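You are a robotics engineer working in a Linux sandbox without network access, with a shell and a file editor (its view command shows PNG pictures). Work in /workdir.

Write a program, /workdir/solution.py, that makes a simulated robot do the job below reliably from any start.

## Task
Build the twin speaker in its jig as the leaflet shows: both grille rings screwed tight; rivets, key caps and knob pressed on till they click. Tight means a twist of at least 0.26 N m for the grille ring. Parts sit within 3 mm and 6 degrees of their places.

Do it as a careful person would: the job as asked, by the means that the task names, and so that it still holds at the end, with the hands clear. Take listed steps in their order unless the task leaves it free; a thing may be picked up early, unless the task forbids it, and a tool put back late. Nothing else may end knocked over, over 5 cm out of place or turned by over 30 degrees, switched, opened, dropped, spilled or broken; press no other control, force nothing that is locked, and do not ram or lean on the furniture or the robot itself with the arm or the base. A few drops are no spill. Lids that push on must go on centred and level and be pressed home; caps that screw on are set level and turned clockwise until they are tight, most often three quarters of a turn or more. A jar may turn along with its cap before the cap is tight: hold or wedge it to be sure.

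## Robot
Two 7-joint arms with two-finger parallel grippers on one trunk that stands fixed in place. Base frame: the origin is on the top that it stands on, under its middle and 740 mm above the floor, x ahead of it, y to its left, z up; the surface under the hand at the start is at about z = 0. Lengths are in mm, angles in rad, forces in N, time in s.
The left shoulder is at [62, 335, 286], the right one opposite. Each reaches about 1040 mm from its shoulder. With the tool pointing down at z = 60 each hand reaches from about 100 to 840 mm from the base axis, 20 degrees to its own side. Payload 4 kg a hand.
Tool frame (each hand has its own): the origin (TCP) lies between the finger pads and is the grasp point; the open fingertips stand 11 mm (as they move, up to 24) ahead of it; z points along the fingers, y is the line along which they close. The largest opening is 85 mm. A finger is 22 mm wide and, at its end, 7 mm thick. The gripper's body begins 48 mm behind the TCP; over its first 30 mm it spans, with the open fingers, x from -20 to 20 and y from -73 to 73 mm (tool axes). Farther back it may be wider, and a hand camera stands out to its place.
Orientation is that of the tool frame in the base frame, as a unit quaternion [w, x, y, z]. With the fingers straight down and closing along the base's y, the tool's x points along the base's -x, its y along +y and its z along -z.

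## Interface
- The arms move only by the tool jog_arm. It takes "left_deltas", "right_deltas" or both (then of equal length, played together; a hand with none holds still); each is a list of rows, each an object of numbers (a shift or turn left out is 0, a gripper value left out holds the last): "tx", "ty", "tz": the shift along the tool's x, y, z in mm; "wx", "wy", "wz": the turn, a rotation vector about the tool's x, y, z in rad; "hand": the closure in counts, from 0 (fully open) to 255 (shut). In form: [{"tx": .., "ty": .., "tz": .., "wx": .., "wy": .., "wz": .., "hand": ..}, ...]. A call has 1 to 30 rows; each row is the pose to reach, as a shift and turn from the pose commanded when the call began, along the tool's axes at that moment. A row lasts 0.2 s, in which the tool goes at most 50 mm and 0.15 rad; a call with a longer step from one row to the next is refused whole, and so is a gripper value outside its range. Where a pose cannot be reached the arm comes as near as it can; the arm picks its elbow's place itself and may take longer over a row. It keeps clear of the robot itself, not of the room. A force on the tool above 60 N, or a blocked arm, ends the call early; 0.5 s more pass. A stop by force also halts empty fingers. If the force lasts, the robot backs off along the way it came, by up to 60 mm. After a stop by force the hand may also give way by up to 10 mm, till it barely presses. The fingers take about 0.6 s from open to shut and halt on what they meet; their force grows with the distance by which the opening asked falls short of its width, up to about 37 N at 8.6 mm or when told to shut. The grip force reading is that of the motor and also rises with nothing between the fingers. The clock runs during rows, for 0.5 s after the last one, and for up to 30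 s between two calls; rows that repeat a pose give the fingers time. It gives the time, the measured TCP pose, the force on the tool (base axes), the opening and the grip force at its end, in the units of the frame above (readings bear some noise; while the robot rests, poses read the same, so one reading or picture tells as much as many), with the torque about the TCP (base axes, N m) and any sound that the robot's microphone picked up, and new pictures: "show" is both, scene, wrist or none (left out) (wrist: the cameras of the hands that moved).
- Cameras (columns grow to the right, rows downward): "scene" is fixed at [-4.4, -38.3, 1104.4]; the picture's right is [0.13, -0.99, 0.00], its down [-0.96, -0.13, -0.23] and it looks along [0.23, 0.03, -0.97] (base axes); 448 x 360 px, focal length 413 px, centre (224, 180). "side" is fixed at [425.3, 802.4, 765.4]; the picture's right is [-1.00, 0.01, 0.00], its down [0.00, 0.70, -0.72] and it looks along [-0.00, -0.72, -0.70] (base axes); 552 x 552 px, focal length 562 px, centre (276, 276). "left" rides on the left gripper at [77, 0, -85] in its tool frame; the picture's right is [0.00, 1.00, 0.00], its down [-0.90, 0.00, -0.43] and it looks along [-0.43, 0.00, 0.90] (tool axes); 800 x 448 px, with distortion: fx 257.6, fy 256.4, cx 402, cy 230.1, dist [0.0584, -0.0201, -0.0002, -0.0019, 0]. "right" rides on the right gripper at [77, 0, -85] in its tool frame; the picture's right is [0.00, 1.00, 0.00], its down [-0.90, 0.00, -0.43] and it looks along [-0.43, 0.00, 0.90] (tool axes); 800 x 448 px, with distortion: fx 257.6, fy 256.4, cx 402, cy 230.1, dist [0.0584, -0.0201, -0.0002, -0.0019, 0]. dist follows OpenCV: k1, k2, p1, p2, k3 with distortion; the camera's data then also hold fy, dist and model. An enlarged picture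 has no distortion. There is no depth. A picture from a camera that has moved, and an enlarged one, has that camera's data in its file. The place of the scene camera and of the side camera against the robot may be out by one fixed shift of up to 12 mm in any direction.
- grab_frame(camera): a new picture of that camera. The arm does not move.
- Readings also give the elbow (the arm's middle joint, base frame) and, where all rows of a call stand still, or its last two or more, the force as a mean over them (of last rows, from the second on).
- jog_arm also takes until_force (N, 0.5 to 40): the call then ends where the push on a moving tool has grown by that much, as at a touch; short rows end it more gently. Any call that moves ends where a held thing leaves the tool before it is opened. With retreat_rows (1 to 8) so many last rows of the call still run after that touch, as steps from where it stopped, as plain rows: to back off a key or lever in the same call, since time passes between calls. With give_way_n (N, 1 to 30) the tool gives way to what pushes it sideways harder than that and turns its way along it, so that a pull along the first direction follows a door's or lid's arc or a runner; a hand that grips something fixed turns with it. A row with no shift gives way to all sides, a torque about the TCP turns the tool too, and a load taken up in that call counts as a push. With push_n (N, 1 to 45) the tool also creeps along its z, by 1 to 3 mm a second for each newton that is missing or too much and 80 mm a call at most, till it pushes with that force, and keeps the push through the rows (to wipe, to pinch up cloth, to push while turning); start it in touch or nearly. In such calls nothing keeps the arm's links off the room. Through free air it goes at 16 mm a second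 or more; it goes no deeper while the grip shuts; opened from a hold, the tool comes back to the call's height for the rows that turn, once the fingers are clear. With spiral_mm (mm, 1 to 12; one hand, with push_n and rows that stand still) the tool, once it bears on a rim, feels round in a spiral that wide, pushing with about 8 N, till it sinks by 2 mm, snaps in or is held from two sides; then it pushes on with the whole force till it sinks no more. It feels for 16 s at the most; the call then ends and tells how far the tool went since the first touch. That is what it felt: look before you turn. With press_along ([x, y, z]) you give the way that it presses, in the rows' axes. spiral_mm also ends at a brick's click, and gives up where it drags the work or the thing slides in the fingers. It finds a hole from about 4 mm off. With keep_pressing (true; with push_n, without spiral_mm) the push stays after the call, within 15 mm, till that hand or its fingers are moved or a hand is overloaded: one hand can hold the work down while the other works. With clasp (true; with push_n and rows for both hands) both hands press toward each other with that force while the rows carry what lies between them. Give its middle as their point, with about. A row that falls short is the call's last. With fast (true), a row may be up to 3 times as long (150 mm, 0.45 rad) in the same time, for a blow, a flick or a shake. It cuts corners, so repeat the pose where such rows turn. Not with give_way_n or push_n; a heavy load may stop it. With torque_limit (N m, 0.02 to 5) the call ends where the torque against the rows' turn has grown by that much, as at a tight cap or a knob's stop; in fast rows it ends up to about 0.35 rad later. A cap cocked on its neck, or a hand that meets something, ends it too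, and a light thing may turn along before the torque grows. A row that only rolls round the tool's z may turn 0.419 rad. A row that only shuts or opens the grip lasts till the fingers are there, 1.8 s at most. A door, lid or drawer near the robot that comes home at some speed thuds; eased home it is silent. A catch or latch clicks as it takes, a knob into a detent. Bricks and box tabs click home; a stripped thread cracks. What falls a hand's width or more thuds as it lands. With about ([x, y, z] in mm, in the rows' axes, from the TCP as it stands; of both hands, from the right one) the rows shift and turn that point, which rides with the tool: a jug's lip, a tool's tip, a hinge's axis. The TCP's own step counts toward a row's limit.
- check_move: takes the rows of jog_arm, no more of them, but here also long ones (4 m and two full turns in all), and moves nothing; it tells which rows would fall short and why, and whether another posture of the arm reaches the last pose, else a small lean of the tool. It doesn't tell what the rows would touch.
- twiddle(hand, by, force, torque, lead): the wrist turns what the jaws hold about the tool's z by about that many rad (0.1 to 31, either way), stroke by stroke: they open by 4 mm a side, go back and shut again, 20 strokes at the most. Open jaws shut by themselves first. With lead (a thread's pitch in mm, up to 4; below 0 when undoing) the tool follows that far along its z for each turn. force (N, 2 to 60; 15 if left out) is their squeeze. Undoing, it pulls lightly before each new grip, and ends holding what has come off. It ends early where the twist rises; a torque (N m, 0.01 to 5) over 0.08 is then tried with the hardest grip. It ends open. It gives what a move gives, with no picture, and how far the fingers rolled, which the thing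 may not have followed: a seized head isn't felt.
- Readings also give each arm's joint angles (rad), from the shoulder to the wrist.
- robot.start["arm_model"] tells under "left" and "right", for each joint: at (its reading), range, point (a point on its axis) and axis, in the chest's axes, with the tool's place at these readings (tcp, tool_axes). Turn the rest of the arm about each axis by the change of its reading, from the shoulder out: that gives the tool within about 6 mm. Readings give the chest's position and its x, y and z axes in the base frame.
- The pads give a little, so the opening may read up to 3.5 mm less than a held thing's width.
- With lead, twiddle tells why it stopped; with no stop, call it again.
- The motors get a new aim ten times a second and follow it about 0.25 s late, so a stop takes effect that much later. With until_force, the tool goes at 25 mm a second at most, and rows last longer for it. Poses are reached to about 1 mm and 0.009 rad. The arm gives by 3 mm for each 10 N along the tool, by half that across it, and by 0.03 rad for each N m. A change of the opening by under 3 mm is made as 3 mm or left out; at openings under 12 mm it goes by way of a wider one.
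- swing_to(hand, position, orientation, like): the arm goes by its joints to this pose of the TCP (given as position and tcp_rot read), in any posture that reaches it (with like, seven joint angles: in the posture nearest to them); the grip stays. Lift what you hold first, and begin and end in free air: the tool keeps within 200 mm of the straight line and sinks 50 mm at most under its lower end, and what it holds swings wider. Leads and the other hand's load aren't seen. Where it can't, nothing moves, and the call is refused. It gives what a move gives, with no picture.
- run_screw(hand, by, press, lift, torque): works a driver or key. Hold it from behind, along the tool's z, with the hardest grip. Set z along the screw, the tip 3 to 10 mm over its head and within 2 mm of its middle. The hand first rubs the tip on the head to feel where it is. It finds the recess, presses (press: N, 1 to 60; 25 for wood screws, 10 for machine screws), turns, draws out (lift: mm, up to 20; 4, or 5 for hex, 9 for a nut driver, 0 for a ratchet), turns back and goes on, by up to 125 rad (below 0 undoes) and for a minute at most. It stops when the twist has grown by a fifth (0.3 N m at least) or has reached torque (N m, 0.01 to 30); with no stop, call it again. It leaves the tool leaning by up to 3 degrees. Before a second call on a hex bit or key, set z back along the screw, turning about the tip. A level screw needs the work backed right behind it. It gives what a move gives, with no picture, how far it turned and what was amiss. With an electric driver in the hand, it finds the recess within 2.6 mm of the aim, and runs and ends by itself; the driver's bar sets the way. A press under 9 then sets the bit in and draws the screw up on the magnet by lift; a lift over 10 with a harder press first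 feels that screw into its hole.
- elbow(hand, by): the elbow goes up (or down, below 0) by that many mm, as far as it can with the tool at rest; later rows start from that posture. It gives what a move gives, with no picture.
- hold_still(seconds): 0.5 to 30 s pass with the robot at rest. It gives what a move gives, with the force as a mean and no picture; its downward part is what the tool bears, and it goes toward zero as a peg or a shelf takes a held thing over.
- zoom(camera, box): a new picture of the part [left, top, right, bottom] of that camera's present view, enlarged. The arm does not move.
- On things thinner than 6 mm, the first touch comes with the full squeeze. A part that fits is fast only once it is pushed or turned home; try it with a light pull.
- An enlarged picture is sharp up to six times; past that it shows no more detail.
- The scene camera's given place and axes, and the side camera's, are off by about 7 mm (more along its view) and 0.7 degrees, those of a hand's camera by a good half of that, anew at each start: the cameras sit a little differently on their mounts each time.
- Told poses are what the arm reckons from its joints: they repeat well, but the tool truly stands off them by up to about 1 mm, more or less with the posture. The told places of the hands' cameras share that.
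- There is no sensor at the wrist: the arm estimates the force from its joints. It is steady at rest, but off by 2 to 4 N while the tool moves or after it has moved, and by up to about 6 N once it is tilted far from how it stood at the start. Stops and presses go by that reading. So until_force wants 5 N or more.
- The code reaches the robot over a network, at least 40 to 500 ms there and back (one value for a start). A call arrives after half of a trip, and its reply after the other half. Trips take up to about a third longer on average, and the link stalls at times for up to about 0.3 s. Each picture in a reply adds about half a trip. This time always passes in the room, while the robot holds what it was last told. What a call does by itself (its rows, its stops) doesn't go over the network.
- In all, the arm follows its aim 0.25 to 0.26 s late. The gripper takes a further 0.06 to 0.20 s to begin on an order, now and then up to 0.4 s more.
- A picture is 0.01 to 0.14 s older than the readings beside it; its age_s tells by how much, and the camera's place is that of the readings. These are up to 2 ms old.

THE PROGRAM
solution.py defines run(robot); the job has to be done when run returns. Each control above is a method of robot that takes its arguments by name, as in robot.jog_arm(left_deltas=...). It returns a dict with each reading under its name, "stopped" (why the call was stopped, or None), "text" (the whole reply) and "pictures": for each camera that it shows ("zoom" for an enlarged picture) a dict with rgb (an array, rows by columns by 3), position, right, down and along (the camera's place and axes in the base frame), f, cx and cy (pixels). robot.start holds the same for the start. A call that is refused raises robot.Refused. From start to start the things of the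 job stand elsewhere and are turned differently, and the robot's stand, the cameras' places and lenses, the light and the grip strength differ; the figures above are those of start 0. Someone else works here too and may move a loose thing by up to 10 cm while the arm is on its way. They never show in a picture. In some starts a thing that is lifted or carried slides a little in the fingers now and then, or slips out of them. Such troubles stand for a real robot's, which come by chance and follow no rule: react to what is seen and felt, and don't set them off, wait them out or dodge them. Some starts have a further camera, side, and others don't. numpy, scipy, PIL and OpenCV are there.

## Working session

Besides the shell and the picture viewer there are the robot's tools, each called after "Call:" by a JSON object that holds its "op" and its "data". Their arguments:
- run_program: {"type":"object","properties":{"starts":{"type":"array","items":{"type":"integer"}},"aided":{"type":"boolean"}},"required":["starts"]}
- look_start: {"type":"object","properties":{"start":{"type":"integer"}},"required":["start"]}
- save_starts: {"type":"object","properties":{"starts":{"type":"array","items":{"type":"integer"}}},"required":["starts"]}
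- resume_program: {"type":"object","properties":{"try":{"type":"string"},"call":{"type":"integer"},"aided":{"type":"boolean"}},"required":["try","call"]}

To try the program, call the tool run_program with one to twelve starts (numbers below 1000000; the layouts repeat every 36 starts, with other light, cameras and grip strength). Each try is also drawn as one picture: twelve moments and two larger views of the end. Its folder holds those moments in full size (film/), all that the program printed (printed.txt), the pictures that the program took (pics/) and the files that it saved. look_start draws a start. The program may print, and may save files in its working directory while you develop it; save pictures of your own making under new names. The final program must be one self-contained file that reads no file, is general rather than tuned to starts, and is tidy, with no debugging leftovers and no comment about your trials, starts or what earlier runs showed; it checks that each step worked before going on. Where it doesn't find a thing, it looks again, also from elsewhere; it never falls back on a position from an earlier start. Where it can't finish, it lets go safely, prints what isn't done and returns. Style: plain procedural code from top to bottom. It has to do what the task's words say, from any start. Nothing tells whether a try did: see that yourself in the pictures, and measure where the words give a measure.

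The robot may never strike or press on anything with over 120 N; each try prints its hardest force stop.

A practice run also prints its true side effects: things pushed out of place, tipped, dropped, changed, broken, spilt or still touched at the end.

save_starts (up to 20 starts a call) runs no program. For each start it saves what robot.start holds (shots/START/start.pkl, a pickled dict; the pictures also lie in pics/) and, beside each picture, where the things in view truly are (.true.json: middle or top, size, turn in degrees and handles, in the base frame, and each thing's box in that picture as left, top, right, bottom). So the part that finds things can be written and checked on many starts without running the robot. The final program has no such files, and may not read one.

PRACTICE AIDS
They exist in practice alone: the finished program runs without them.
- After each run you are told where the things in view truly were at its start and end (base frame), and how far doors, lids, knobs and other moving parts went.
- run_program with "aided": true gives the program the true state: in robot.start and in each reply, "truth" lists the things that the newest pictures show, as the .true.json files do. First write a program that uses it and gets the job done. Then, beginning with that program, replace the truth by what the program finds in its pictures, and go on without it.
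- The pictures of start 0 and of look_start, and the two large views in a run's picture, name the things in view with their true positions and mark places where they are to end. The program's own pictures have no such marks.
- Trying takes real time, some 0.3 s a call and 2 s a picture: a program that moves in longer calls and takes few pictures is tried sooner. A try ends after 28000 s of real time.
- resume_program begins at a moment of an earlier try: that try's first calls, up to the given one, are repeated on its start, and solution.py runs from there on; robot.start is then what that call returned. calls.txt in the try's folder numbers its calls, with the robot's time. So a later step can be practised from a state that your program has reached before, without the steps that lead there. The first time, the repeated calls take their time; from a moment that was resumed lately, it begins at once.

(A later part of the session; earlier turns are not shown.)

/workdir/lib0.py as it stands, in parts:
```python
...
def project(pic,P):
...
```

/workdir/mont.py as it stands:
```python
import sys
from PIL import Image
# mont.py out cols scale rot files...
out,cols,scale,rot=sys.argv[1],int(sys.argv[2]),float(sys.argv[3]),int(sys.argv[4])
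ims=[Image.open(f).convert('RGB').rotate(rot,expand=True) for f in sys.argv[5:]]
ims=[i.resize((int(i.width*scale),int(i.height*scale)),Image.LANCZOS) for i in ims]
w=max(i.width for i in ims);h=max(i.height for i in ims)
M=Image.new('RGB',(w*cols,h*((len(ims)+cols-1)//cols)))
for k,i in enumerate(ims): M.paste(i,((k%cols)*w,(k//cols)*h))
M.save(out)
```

```bash
cd /workdir; cat runs/006_start0/printed.txt | cut -c1-200
```

```text
right err [ 0.6 -0.4  0. ] [ 0.002 -0.006  0.   ] [-1.107, 0.613, -1.679, 1.756, 0.613, 1.477, 2.482] None [0.6, -1.4, 0.2]
left err [ 0.   -0.    0.04] [ 0.    -0.002  0.   ] [0.588, 0.456, -0.443, 1.798, 0.237, 0.942, 2.007] None [-0.9, 2.1, -0.7]
left err [-0.97  0.2   0.17] [0.0007 0.0059 0.0039] [0.386, 0.728, -0.503, 1.436, 0.072, 1.293, 2.293] None [1.3, 0.1, 0.1]
left err [ 1.11  0.8  -0.84] [-0.0043 -0.004   0.0011] [1.395, 0.309, -0.035, 2.124, 0.695, 0.764, 1.187] None [-1.2, 0.7, 1.0]
left err [-0.57 -0.62  0.24] [ 0.0029  0.0034 -0.0052] [0.876, 0.419, -0.042, 1.798, 0.021, 0.929, 1.417] None [0.2, 0.4, 0.2]
left err [0.31 0.5  0.26] [ 0.0014 -0.0014  0.0036] [1.028, 0.4, 0.157, 1.758, -0.07, 0.99, 0.724] None [-1.0, 2.8, 0.7]
left err [-0.34 -0.72  0.25] [-0.0044  0.0003 -0.0006] [1.203, 0.775, 0.192, 1.216, 0.063, 1.504, 0.515] None [-2.3, 0.7, 0.3]
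left err [ 0.48  0.69 -0.16] [-0.0019  0.0007  0.0006] [1.155, 0.428, 0.358, 1.808, -0.185, 0.937, 0.023] None [-1.7, 0.7, 0.0]
left err [-0.3  -0.5  -0.26] [ 0.002  -0.002  -0.0044] [1.297, 0.45, 0.555, 1.815, -0.279, 0.956, -0.616] None [1.4, 1.9, -0.7]
left err [ 1.27 -0.07  0.27] [0.002  0.0023 0.0019] [1.84, 0.384, 0.771, 2.086, 0.086, 0.623, -1.194] None [-0.8, 1.4, 0.9]
left err [-1.14  0.04  0.24] [-0.0027  0.001  -0.0027] [1.443, 0.487, 0.782, 1.831, -0.408, 0.99, -1.346] None [-0.5, -0.7, 0.9]
left err [-0.32  0.1   0.16] [-0.     -0.0057 -0.0004] [1.588, 0.51, 1.014, 1.826, -0.485, 1.077, -1.962] None [-1.3, 1.2, -1.4]
left err [-0.41  0.52 -0.2 ] [0.001  0.0027 0.0018] [0.956, 0.597, 0.693, 1.845, -0.485, 0.878, -0.89] None [-0.1, 0.4, -1.7]
left err [-0.43 -0.11 -0.11] [ 0.003  -0.0061 -0.0016] [0.967, 0.393, 0.463, 2.25, -0.185, 0.26, -0.243] None [-0.4, 1.5, -1.4]
left err [ 0.42  0.09 -0.09] [0.0031 0.0072 0.0008] [0.803, 0.735, 0.131, 1.525, 0.232, 1.168, 0.757] None [-1.2, 1.5, 2.7]
left err [-0.01 -0.7   0.51] [-0.0055 -0.0026 -0.0032] [0.672, 0.384, -0.016, 2.257, 0.969, 0.307, 1.553] None [-1.3, 0.7, -0.9]
left err [-0.55  1.8  -0.58] [0.0028 0.0049 0.003 ] [-0.319, 0.654, -0.367, 1.599, 0.276, 0.944, 2.447] None [-0.9, 1.6, -1.5]
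left err [-0.18 -0.71  0.2 ] [ 0.0027 -0.0073  0.0023] [-0.461, 0.567, -0.157, 1.81, -0.319, 0.721, 1.587] None [-0.6, 0.2, -0.6]
left err [0.08 0.59 0.39] [-0.0035 -0.001  -0.0013] [0.276, 0.836, 0.208, 1.29, 0.161, 1.283, 0.84] None [0.6, 1.4, 1.6]
left err [-0.57 -0.77  0.02] [-0.003   0.0033  0.0029] [0.232, 0.634, 0.492, 1.653, -0.354, 0.949, -0.173] None [2.0, 1.4, -0.4]
left err [-0.09  0.15 -0.39] [ 0.0055  0.0007 -0.0016] [0.297, 0.527, 0.346, 2.023, -0.176, 1.028, 0.164] None [-0.4, 1.2, 0.1]
left err [0.71 0.55 0.01] [-0.0059 -0.0013  0.0028] [0.047, 0.55, 0.396, 2.0, -0.093, 1.014, 0.401] None [-0.7, 1.6, -0.1]
left err [-0.98 -0.41 -1.09] [ 0.0042  0.0039 -0.0042] [0.675, 0.375, 0.072, 2.32, 0.457, 0.74, 0.586] None [-1.4, 1.4, 0.2]
left err [-0.58  0.09  0.21] [-0.0072 -0.0025 -0.0012] [0.408, 0.304, 0.206, 2.471, 0.651, 0.552, 0.771] None [-2.2, -1.6, -0.9]
left err [ 1.  -0.3 -0.2] [ 0.008  0.    -0.006] [-0.435, 0.284, -0.611, 2.381, 0.33, 0.55, 2.705] None [-0.3, 1.1, 0.4]
left err [-1.2  1.4 -1.1] [-0.004 -0.004  0.008] [-1.016, 0.365, -0.805, 2.353, 0.476, 0.581, 2.974] None [0.7, 0.8, -0.3]
left err [ 0.8 -1.  -0.1] [0.004 0.002 0.004] [-1.091, 0.368, -1.382, 1.751, 0.375, 1.337, 2.77] None [0.4, 0.5, -1.2]
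right err [-1.6  -0.4   1.24] [ 0.     0.    -0.002] [0.211, 0.679, -1.108, 1.787, 0.675, 1.115, 1.588] None [-0.1, -0.4, 1.2]
right err [-0.17  0.8  -0.73] [0.0003 0.002  0.002 ] [0.131, 0.958, -1.122, 1.422, 0.527, 1.407, 1.908] None [-0.1, -2.2, 1.9]
right err [ 0.31 -1.2  -0.74] [ 0.    -0.004  0.   ] [0.824, 0.426, -0.787, 2.105, 0.955, 0.99, 0.922] None [1.1, 0.0, 0.7]
right err [0.43 0.62 0.54] [0.0023 0.0055 0.0033] [0.377, 0.541, -0.771, 1.78, 0.435, 1.0, 1.026] None [-0.7, -1.6, 1.6]
right err [0.11 0.2  0.06] [-0.0028 -0.     -0.0036] [0.517, 0.471, -0.571, 1.735, 0.291, 1.025, 0.375] None [0.2, -2.5, 1.0]
right err [-0.84 -0.38 -0.85] [ 0.0013 -0.0028 -0.0002] [0.894, 0.82, -0.436, 1.206, 0.435, 1.573, 0.216] None [0.2, -2.1, 3.6]
right err [0.88 0.41 0.64] [-0.0011 -0.0026  0.0012] [0.66, 0.445, -0.339, 1.785, 0.185, 0.939, -0.335] None [0.6, 0.3, 0.5]
right err [-0.5   0.4   0.04] [0.     0.     0.0064] [0.785, 0.424, -0.155, 1.796, 0.08, 0.925, -0.967] None [-0.2, -0.8, 0.6]
right err [ 0.57 -0.33 -0.13] [ 0.0007  0.0062 -0.0055] [1.351, 0.319, 0.133, 2.073, 0.456, 0.684, -1.578] None [0.2, -0.3, 1.6]
right err [-0.34  0.16 -0.06] [ 0.0002 -0.0045 -0.0018] [1.028, 0.412, 0.176, 1.813, -0.084, 0.922, -1.676] None [-0.7, -1.5, 1.4]
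right err [-0.02 -0.   -0.04] [-0.      0.0028  0.0004] [1.143, 0.38, 0.347, 1.806, -0.154, 0.981, -2.299] None [0.0, -0.5, 1.5]
right err [ 0.5  -0.28 -0.1 ] [0.     0.     0.0084] [0.126, 0.37, 0.066, 2.147, -0.042, 0.627, -0.023] None [1.0, -0.2, 1.3]
right err [ 0.9   0.42 -0.1 ] [-0.004  -0.     -0.0076] [0.394, 0.372, 0.054, 2.131, -0.028, 0.639, -0.326] None [1.7, -2.9, 1.7]
right err [-0.1   0.91  1.22] [-0.002  -0.      0.0024] [0.497, 0.586, 0.051, 1.614, -0.031, 0.941, -0.431] None [0.7, -0.7, 2.5]
right err [ 0.1  -0.48 -2.  ] [ 0.006  -0.006   0.0024] [-0.002, 0.176, 0.094, 2.492, -0.047, 0.469, 0.141] None [-0.9, -1.7, 1.2]
right err [0.9  0.42 0.6 ] [0.002  0.004  0.0004] [0.613, 0.195, -0.068, 2.468, 0.017, 0.482, -0.695] None [-2.0, -1.6, 2.3]
right err [-0.47  0.09 -0.57] [-0.0061 -0.0004 -0.0022] [0.438, 0.595, -0.168, 1.957, 0.614, 1.002, 0.534] None [0.0, -0.2, 2.0]
right err [ 0.23 -0.71  0.33] [-0.0002 -0.0007 -0.0035] [0.597, 0.654, -0.218, 1.812, 0.531, 1.131, 0.435] None [-0.4, -0.8, 3.2]
right err [-0.76  0.05  0.13] [0.0025 0.0034 0.0012] [0.661, 0.92, -0.213, 1.147, 0.499, 1.496, 0.607] None [-0.2, -1.2, 1.8]
right err [ 0.03 -0.51 -1.17] [ 0.0028 -0.0044  0.0047] [0.499, 0.431, -0.18, 2.344, 0.654, 0.813, 0.337] None [0.1, 1.0, 2.6]
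right err [ 1.33 -0.51  0.53] [ 0.0015  0.0031 -0.006 ] [0.82, 0.576, -0.319, 2.051, 0.431, 1.056, 0.122] None [-0.3, 0.0, 2.6]
right err [ 0.6 -0.2  1.3] [ 0.004 -0.002  0.008] [-0.709, 0.754, -1.192, 2.051, 0.874, 0.972, 2.194] None [-1.2, -1.1, 0.4]
right err [-0.3  0.9 -1.2] [-0.01  -0.002 -0.006] [-0.417, 0.728, -1.145, 2.044, 0.848, 0.956, 1.944] None [0.3, -0.9, 1.9]
right err [-0.6   0.2  -0.28] [ 0.002  0.006 -0.004] [-0.122, 0.881, -1.072, 1.559, 0.806, 1.203, 2.035] None [0.2, -0.1, 1.4]
right err [ 2.  -0.7 -0.9] [ 0.002 -0.004  0.004] [-1.031, 0.606, -1.34, 2.393, 0.876, 0.805, 2.194] None [0.8, -0.7, 0.9]
right err [-0.1  0.5  0.2] [-0.004 -0.006  0.002] [-0.271, 0.504, -1.199, 2.402, 0.784, 0.703, 1.614] None [0.7, -1.9, 1.2]
wall 179.04810285568237
```

```bash
cd /workdir; cat > ortho.py <<'E'
import numpy as np,pickle,cv2,glob,sys
from lib0 import project
def load(f): return pickle.load(open(f,'rb'))
def ortho(pic,c,z,half,res):
    xs=c[0]+half[0]-np.arange(int(2*half[0]/res))*res
    ys=c[1]+half[1]-np.arange(int(2*half[1]/res))*res
    X,Y=np.meshgrid(xs,ys,indexing='ij')
    uv=project(pic,np.stack([X,Y,np.full_like(X,z)],-1)).astype(np.float32)
    return cv2.remap(pic['rgb'],uv[...,0],uv[...,1],cv2.INTER_LINEAR)
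if __name__=='__main__':
    from scipy.spatial.transform import Rotation as Rot
    for h in ('left','right'):
        L=[];A=[]
        for f in sorted(glob.glob(f'runs/006_start0/h_{h}*_0.pkl')):
            p=load(f); t,R=p['tool']; L.append(R.T@(p['position']-t)); A.append(R.T@p['along'])
        print(h,np.mean(L,0),np.std(L,0),np.mean(A,0),np.std(A,0))
    for i in range(6):
        d=load(f'shots/{i}/start.pkl')
        print([np.round(d['pictures'][h]['position']-d[h+'_position'],1) for h in ('left','right')])
    ims=[]
    for n in ['h_left0_1','h_left7_0','h_left1_0','h_left8_0']:
        p=load(f'runs/006_start0/{n}.pkl')
        o=ortho(p,[320,0],46,[80,150],0.375).copy()
        for x in range(-80,81,10): cv2.line(o,(0,int((80-x)/.375)),(8 if x%50 else 20,int((80-x)/.375)),(255,255,0))
        for y in range(-150,151,10): cv2.line(o,(int((150-y)/.375),0),(int((150-y)/.375),8 if y%50 else 20),(255,255,0))
        ims.append(o)
    cv2.imwrite('v/a.png',np.vstack([np.hstack(ims[:2]),np.hstack(ims[2:])])[...,::-1])
E
python3 ortho.py
```

```text
left [ 7.66531788e+01  4.00085741e-02 -8.44560595e+01] [0.72305537 0.58360034 0.21131812] [-0.43039369 -0.00136977  0.90265349] [0.00125211 0.00117703 0.0005846 ]
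right [ 76.89123864  -0.25898062 -84.87444864] [0.57668788 0.68385255 0.34365057] [-4.29866595e-01 -9.55666102e-05  9.02890648e-01] [0.00066322 0.00115012 0.00030516]
[array([-76.1,   0.4,  84.5]), array([-77.2,   0.4,  85. ])]
[array([-76.3,  -0.3,  84.3]), array([-76.9,   0.9,  84.9])]
[array([-75.8,   0.7,  84.3]), array([-77.9,   0.5,  84.9])]
[array([-77. ,  -1. ,  84.6]), array([-76.2,   0.3,  84.5])]
[array([-76.4,   1.1,  84.6]), array([-77.8,  -0.2,  85. ])]
[array([-77.6,  -1. ,  84.4]), array([-75.6,  -0.4,  85. ])]
```

View /workdir/v/a.png

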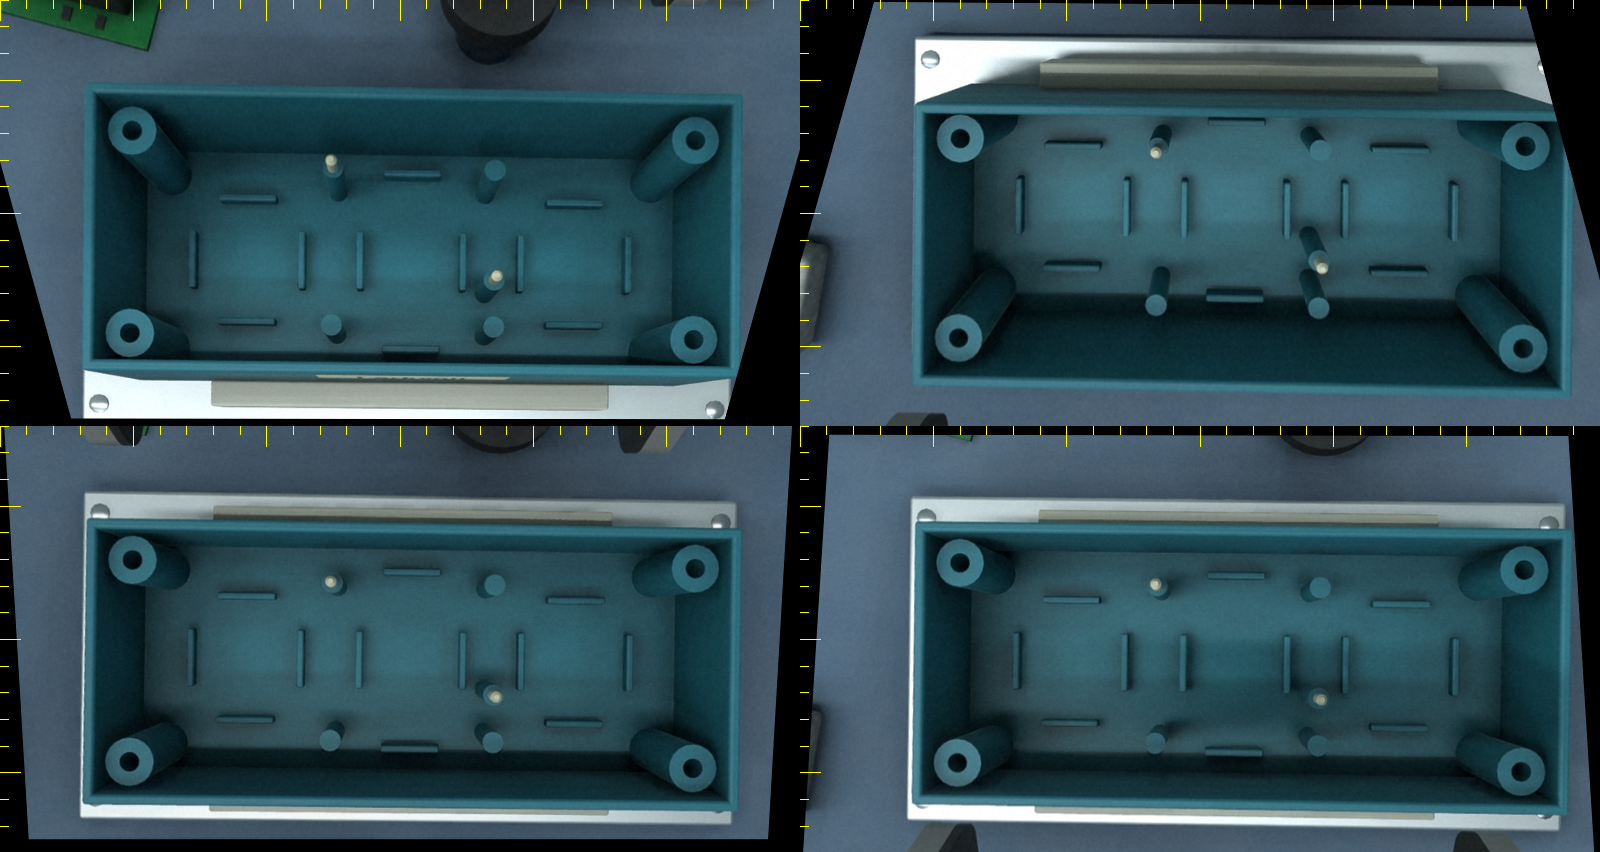

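```bash
cd /workdir; cat > t1.py <<'E'
from ortho import *
np.set_printoptions(precision=2,suppress=True)
for h in ('left','right'):
    for k in range(11):
        p=load(f'runs/006_start0/h_{h}{k}_0.pkl'); t,R=p['tool']
        C=np.stack([p['right'],p['down'],p['along']],1)
        M=np.array([[0,1,0],[-.9026,0,-.4305],[-.4305,0,.9026]]).T
        R2=C@M.T
        from scipy.spatial.transform import Rotation as Rot
        print(h,k,p['position']-t-R2@[77,0,-85],R2.T@(p['position']-t),1000*Rot.from_matrix(R.T@R2).as_rotvec())
E
python3 t1.py
```

```text
left 0 [ 0.96  0.41 -0.45] [ 76.04   0.41 -84.55] [-0.01  1.33  1.2 ]
left 1 [ 1.69  0.84 -0.92] [ 75.1    0.84 -84.74] [ 1.2  -2.23  3.93]
left 2 [ 0.84 -0.16 -0.42] [ 76.43  -0.15 -84.26] [-0.47  0.96  2.88]
left 3 [ 1.15  0.47 -0.37] [ 75.86  -0.5  -84.62] [ 2.43 -0.57  0.47]
left 4 [ 0.71  0.44 -0.69] [ 76.58  -0.71 -84.32] [ 1.33 -0.1   5.19]
left 5 [ 0.93  0.66 -0.75] [ 76.68  -0.94 -84.05] [ 0.27 -1.05  1.07]
left 6 [ 0.56  0.4  -0.41] [ 77.16  -0.67 -84.59] [ 0.53 -1.86  2.39]
left 7 [ 0.94  0.59 -0.82] [ 77.93  -0.58 -84.18] [1.28 0.82 0.57]
left 8 [-0.09  0.45 -0.47] [ 76.76  -0.44 -84.59] [1.68 0.37 1.45]
left 9 [ 0.6   0.37 -0.49] [ 77.68   0.21 -84.5 ] [-0.81  2.54  0.34]
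left 10 [ 0.8   0.09 -0.49] [ 77.11   0.8  -84.51] [-0.89  1.16  1.75]
right 0 [-0.58  0.41 -0.48] [ 77.58   0.41 -84.52] [-0.68 -0.22  1.22]
right 1 [-0.65  0.36 -0.45] [ 77.46   0.35 -84.36] [-0.48  0.2   1.37]
right 2 [-0.49  0.35  0.02] [ 77.43   0.35 -85.23] [-0.49  1.52  1.23]
right 3 [-0.5   0.06 -0.42] [ 77.4   -0.32 -84.58] [-1.55 -0.13  1.24]
right 4 [-1.23  0.61 -0.41] [ 77.6   -1.23 -84.59] [ 0.11  1.71 -1.22]
right 5 [-0.69  0.23 -0.43] [ 77.37  -0.69 -84.69] [-1.71  1.79  1.64]
right 6 [-1.23  0.62 -0.43] [ 76.51  -1.29 -84.57] [-1.97  0.6  -0.23]
right 7 [-0.76  0.57 -0.14] [ 76.24  -0.57 -84.87] [1.53 0.45 3.31]
right 8 [-0.93  0.64  0.07] [ 76.15  -0.64 -85.38] [0.64 1.09 0.59]
right 9 [-0.25  0.65  0.11] [ 76.35  -0.24 -85.12] [0.32 0.94 0.35]
right 10 [-0.66  0.62  0.12] [ 76.38   0.64 -85.12] [ 1.81 -0.22 -1.93]
```

```bash
cd /workdir; cat > tri.py <<'E'
from ortho import *
from scipy.optimize import least_squares
from scipy.spatial.transform import Rotation as Rot
np.set_printoptions(precision=2,suppress=True,linewidth=150)
# hand-read features in the four ortho pictures (z=46)
names=['h_left0_1','h_left7_0','h_left1_0','h_left8_0']; off=[(0,0),(800,0),(0,426),(800,426)]
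F={'boss++':[(132,130),(960,138),(132,559),(959,562)],'boss+-':[(695,140),(1525,146),(695,568),(1523,569)],
'boss-+':[(130,332),(958,338),(129,761),(957,762)],'boss--':[(693,339),(1522,348),(692,767),(1521,771)],
'pinA':[(331,160),(1156,153),(330,581),(1155,584)],'pinB':[(497,275),(1322,268),(495,696),(1320,700)],
'post+-':[(495,170),(1320,150),(495,585),(1320,587)],'post-+':[(331,324),(1156,305),(330,740),(1156,742)],'post--':[(493,327),(1318,308),(492,742),(1317,745)],
'rim++':[(86,84),(916,104),(87,518),(915,522)],'rim-+':[(83,367),(913,384),(84,801),(912,803)],'rim+-':[(743,95),None,(742,529),(1572,530)],'rim--':[(740,378),(1570,396),(739,811),(1568,814)],
'rib1':[(193,260),(1020,205),(192,657),(1017,660)],'rib2':[(302,261),(1127,206),(301,658),(1126,661)],'rib3':[(360,261),(1185,207),(359,659),(1184,662)],
'rib4':[(462,262),(1287,209),(462,660),(1287,663)],'rib6':[(627,265),(1453,211),(628,662),(1455,666)],
'rib7':[(249,199),(1074,143),(247,596),(1072,600)],'rib8':[(412,174),(1236,121),(412,572),(1236,576)],'rib9':[(410,349),(1235,296),(410,747),(1234,751)],'rib10':[(247,321),(1073,265),(246,719),(1071,722)],
'plate++':[None,(916,38),(85,492),(912,497)],'stop++':[None,(1040,63),(214,506),(1039,510)]}
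P=[load(f'runs/006_start0/{n}.pkl') for n in names]
obs=[]
for k,(n,l) in enumerate(F.items()):
    for i,q in enumerate(l):
        if q: obs.append((k,i,project(P[i],[400-(q[1]-off[i][1])*.375,150-(q[0]-off[i][0])*.375,46])))
def cam(p,d):
    C=np.stack([p['right'],p['down'],p['along']],1); C2=C@Rot.from_rotvec(d[3:]).as_matrix()
    return dict(p,position=p['position']+C@d[:3],right=C2[:,0],down=C2[:,1],along=C2[:,2])
def res(x):
    cs=[cam(p,x[:6]) for p in P]; X=x[6:].reshape(-1,3)
    return np.r_[np.concatenate([project(cs[i],X[k])-uv for k,i,uv in obs]),x[:3]/3,x[3:6]/.005]
x=least_squares(res,np.r_[np.zeros(6),np.tile([320,0,30.],len(F))]).x
print(x[:3],x[3:6]*1000,res(x).std())
X=x[6:].reshape(-1,3); c=X[:4].mean(0); d=X[0]-X[1]+X[2]-X[3]; a=np.arctan2(d[1],d[0])-np.pi/2; print(c,np.degrees(a))
for n,p in zip(F,X): print(n,Rot.from_rotvec([0,0,-a]).apply(p-[c[0],c[1],0]))
E
python3 tri.py; R=runs/006_start0; python3 mont.py v/a.png 2 1 180 $R/{h_left2_0,h_left5_0,board1_0,board2_0,panel2_0,knob1_0}.png
```

```text
[-2.74 -0.8  -0.89] [-2.12 -8.72 -6.12] 0.4725422511241561
[310.59  -9.91  48.37] -0.5163773310105728
boss++ [ 37.39 104.93  48.41]
boss+- [  37.33 -104.95   48.11]
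boss-+ [-37.39 104.78  48.5 ]
boss-- [ -37.33 -104.76   48.46]
pinA [30.85 32.18 41.16]
pinB [-12.58 -32.04  41.06]
post+- [ 31.02 -32.35  34.37]
post-+ [-31.14  31.89  35.06]
post-- [-31.39 -32.12  34.58]
rim++ [ 51.04 118.88  53.93]
rim-+ [-51.08 118.65  54.  ]
rim+- [  51.13 -119.29   53.55]
rim-- [ -52.09 -120.07   52.46]
rib1 [-0.34 94.02 13.3 ]
rib2 [-0.09 47.07 13.24]
rib3 [-0.03 21.93 13.9 ]
rib4 [  0.09 -22.26  14.45]
rib6 [ -0.   -94.21  13.67]
rib7 [26.48 70.78 12.29]
rib8 [37.59 -0.03 14.36]
rib9 [-37.83  -0.21  14.44]
rib10 [-26.57  70.5   13.  ]
plate++ [ 71.41 144.22   5.99]
stop++ [62.8  82.86 22.33]
```

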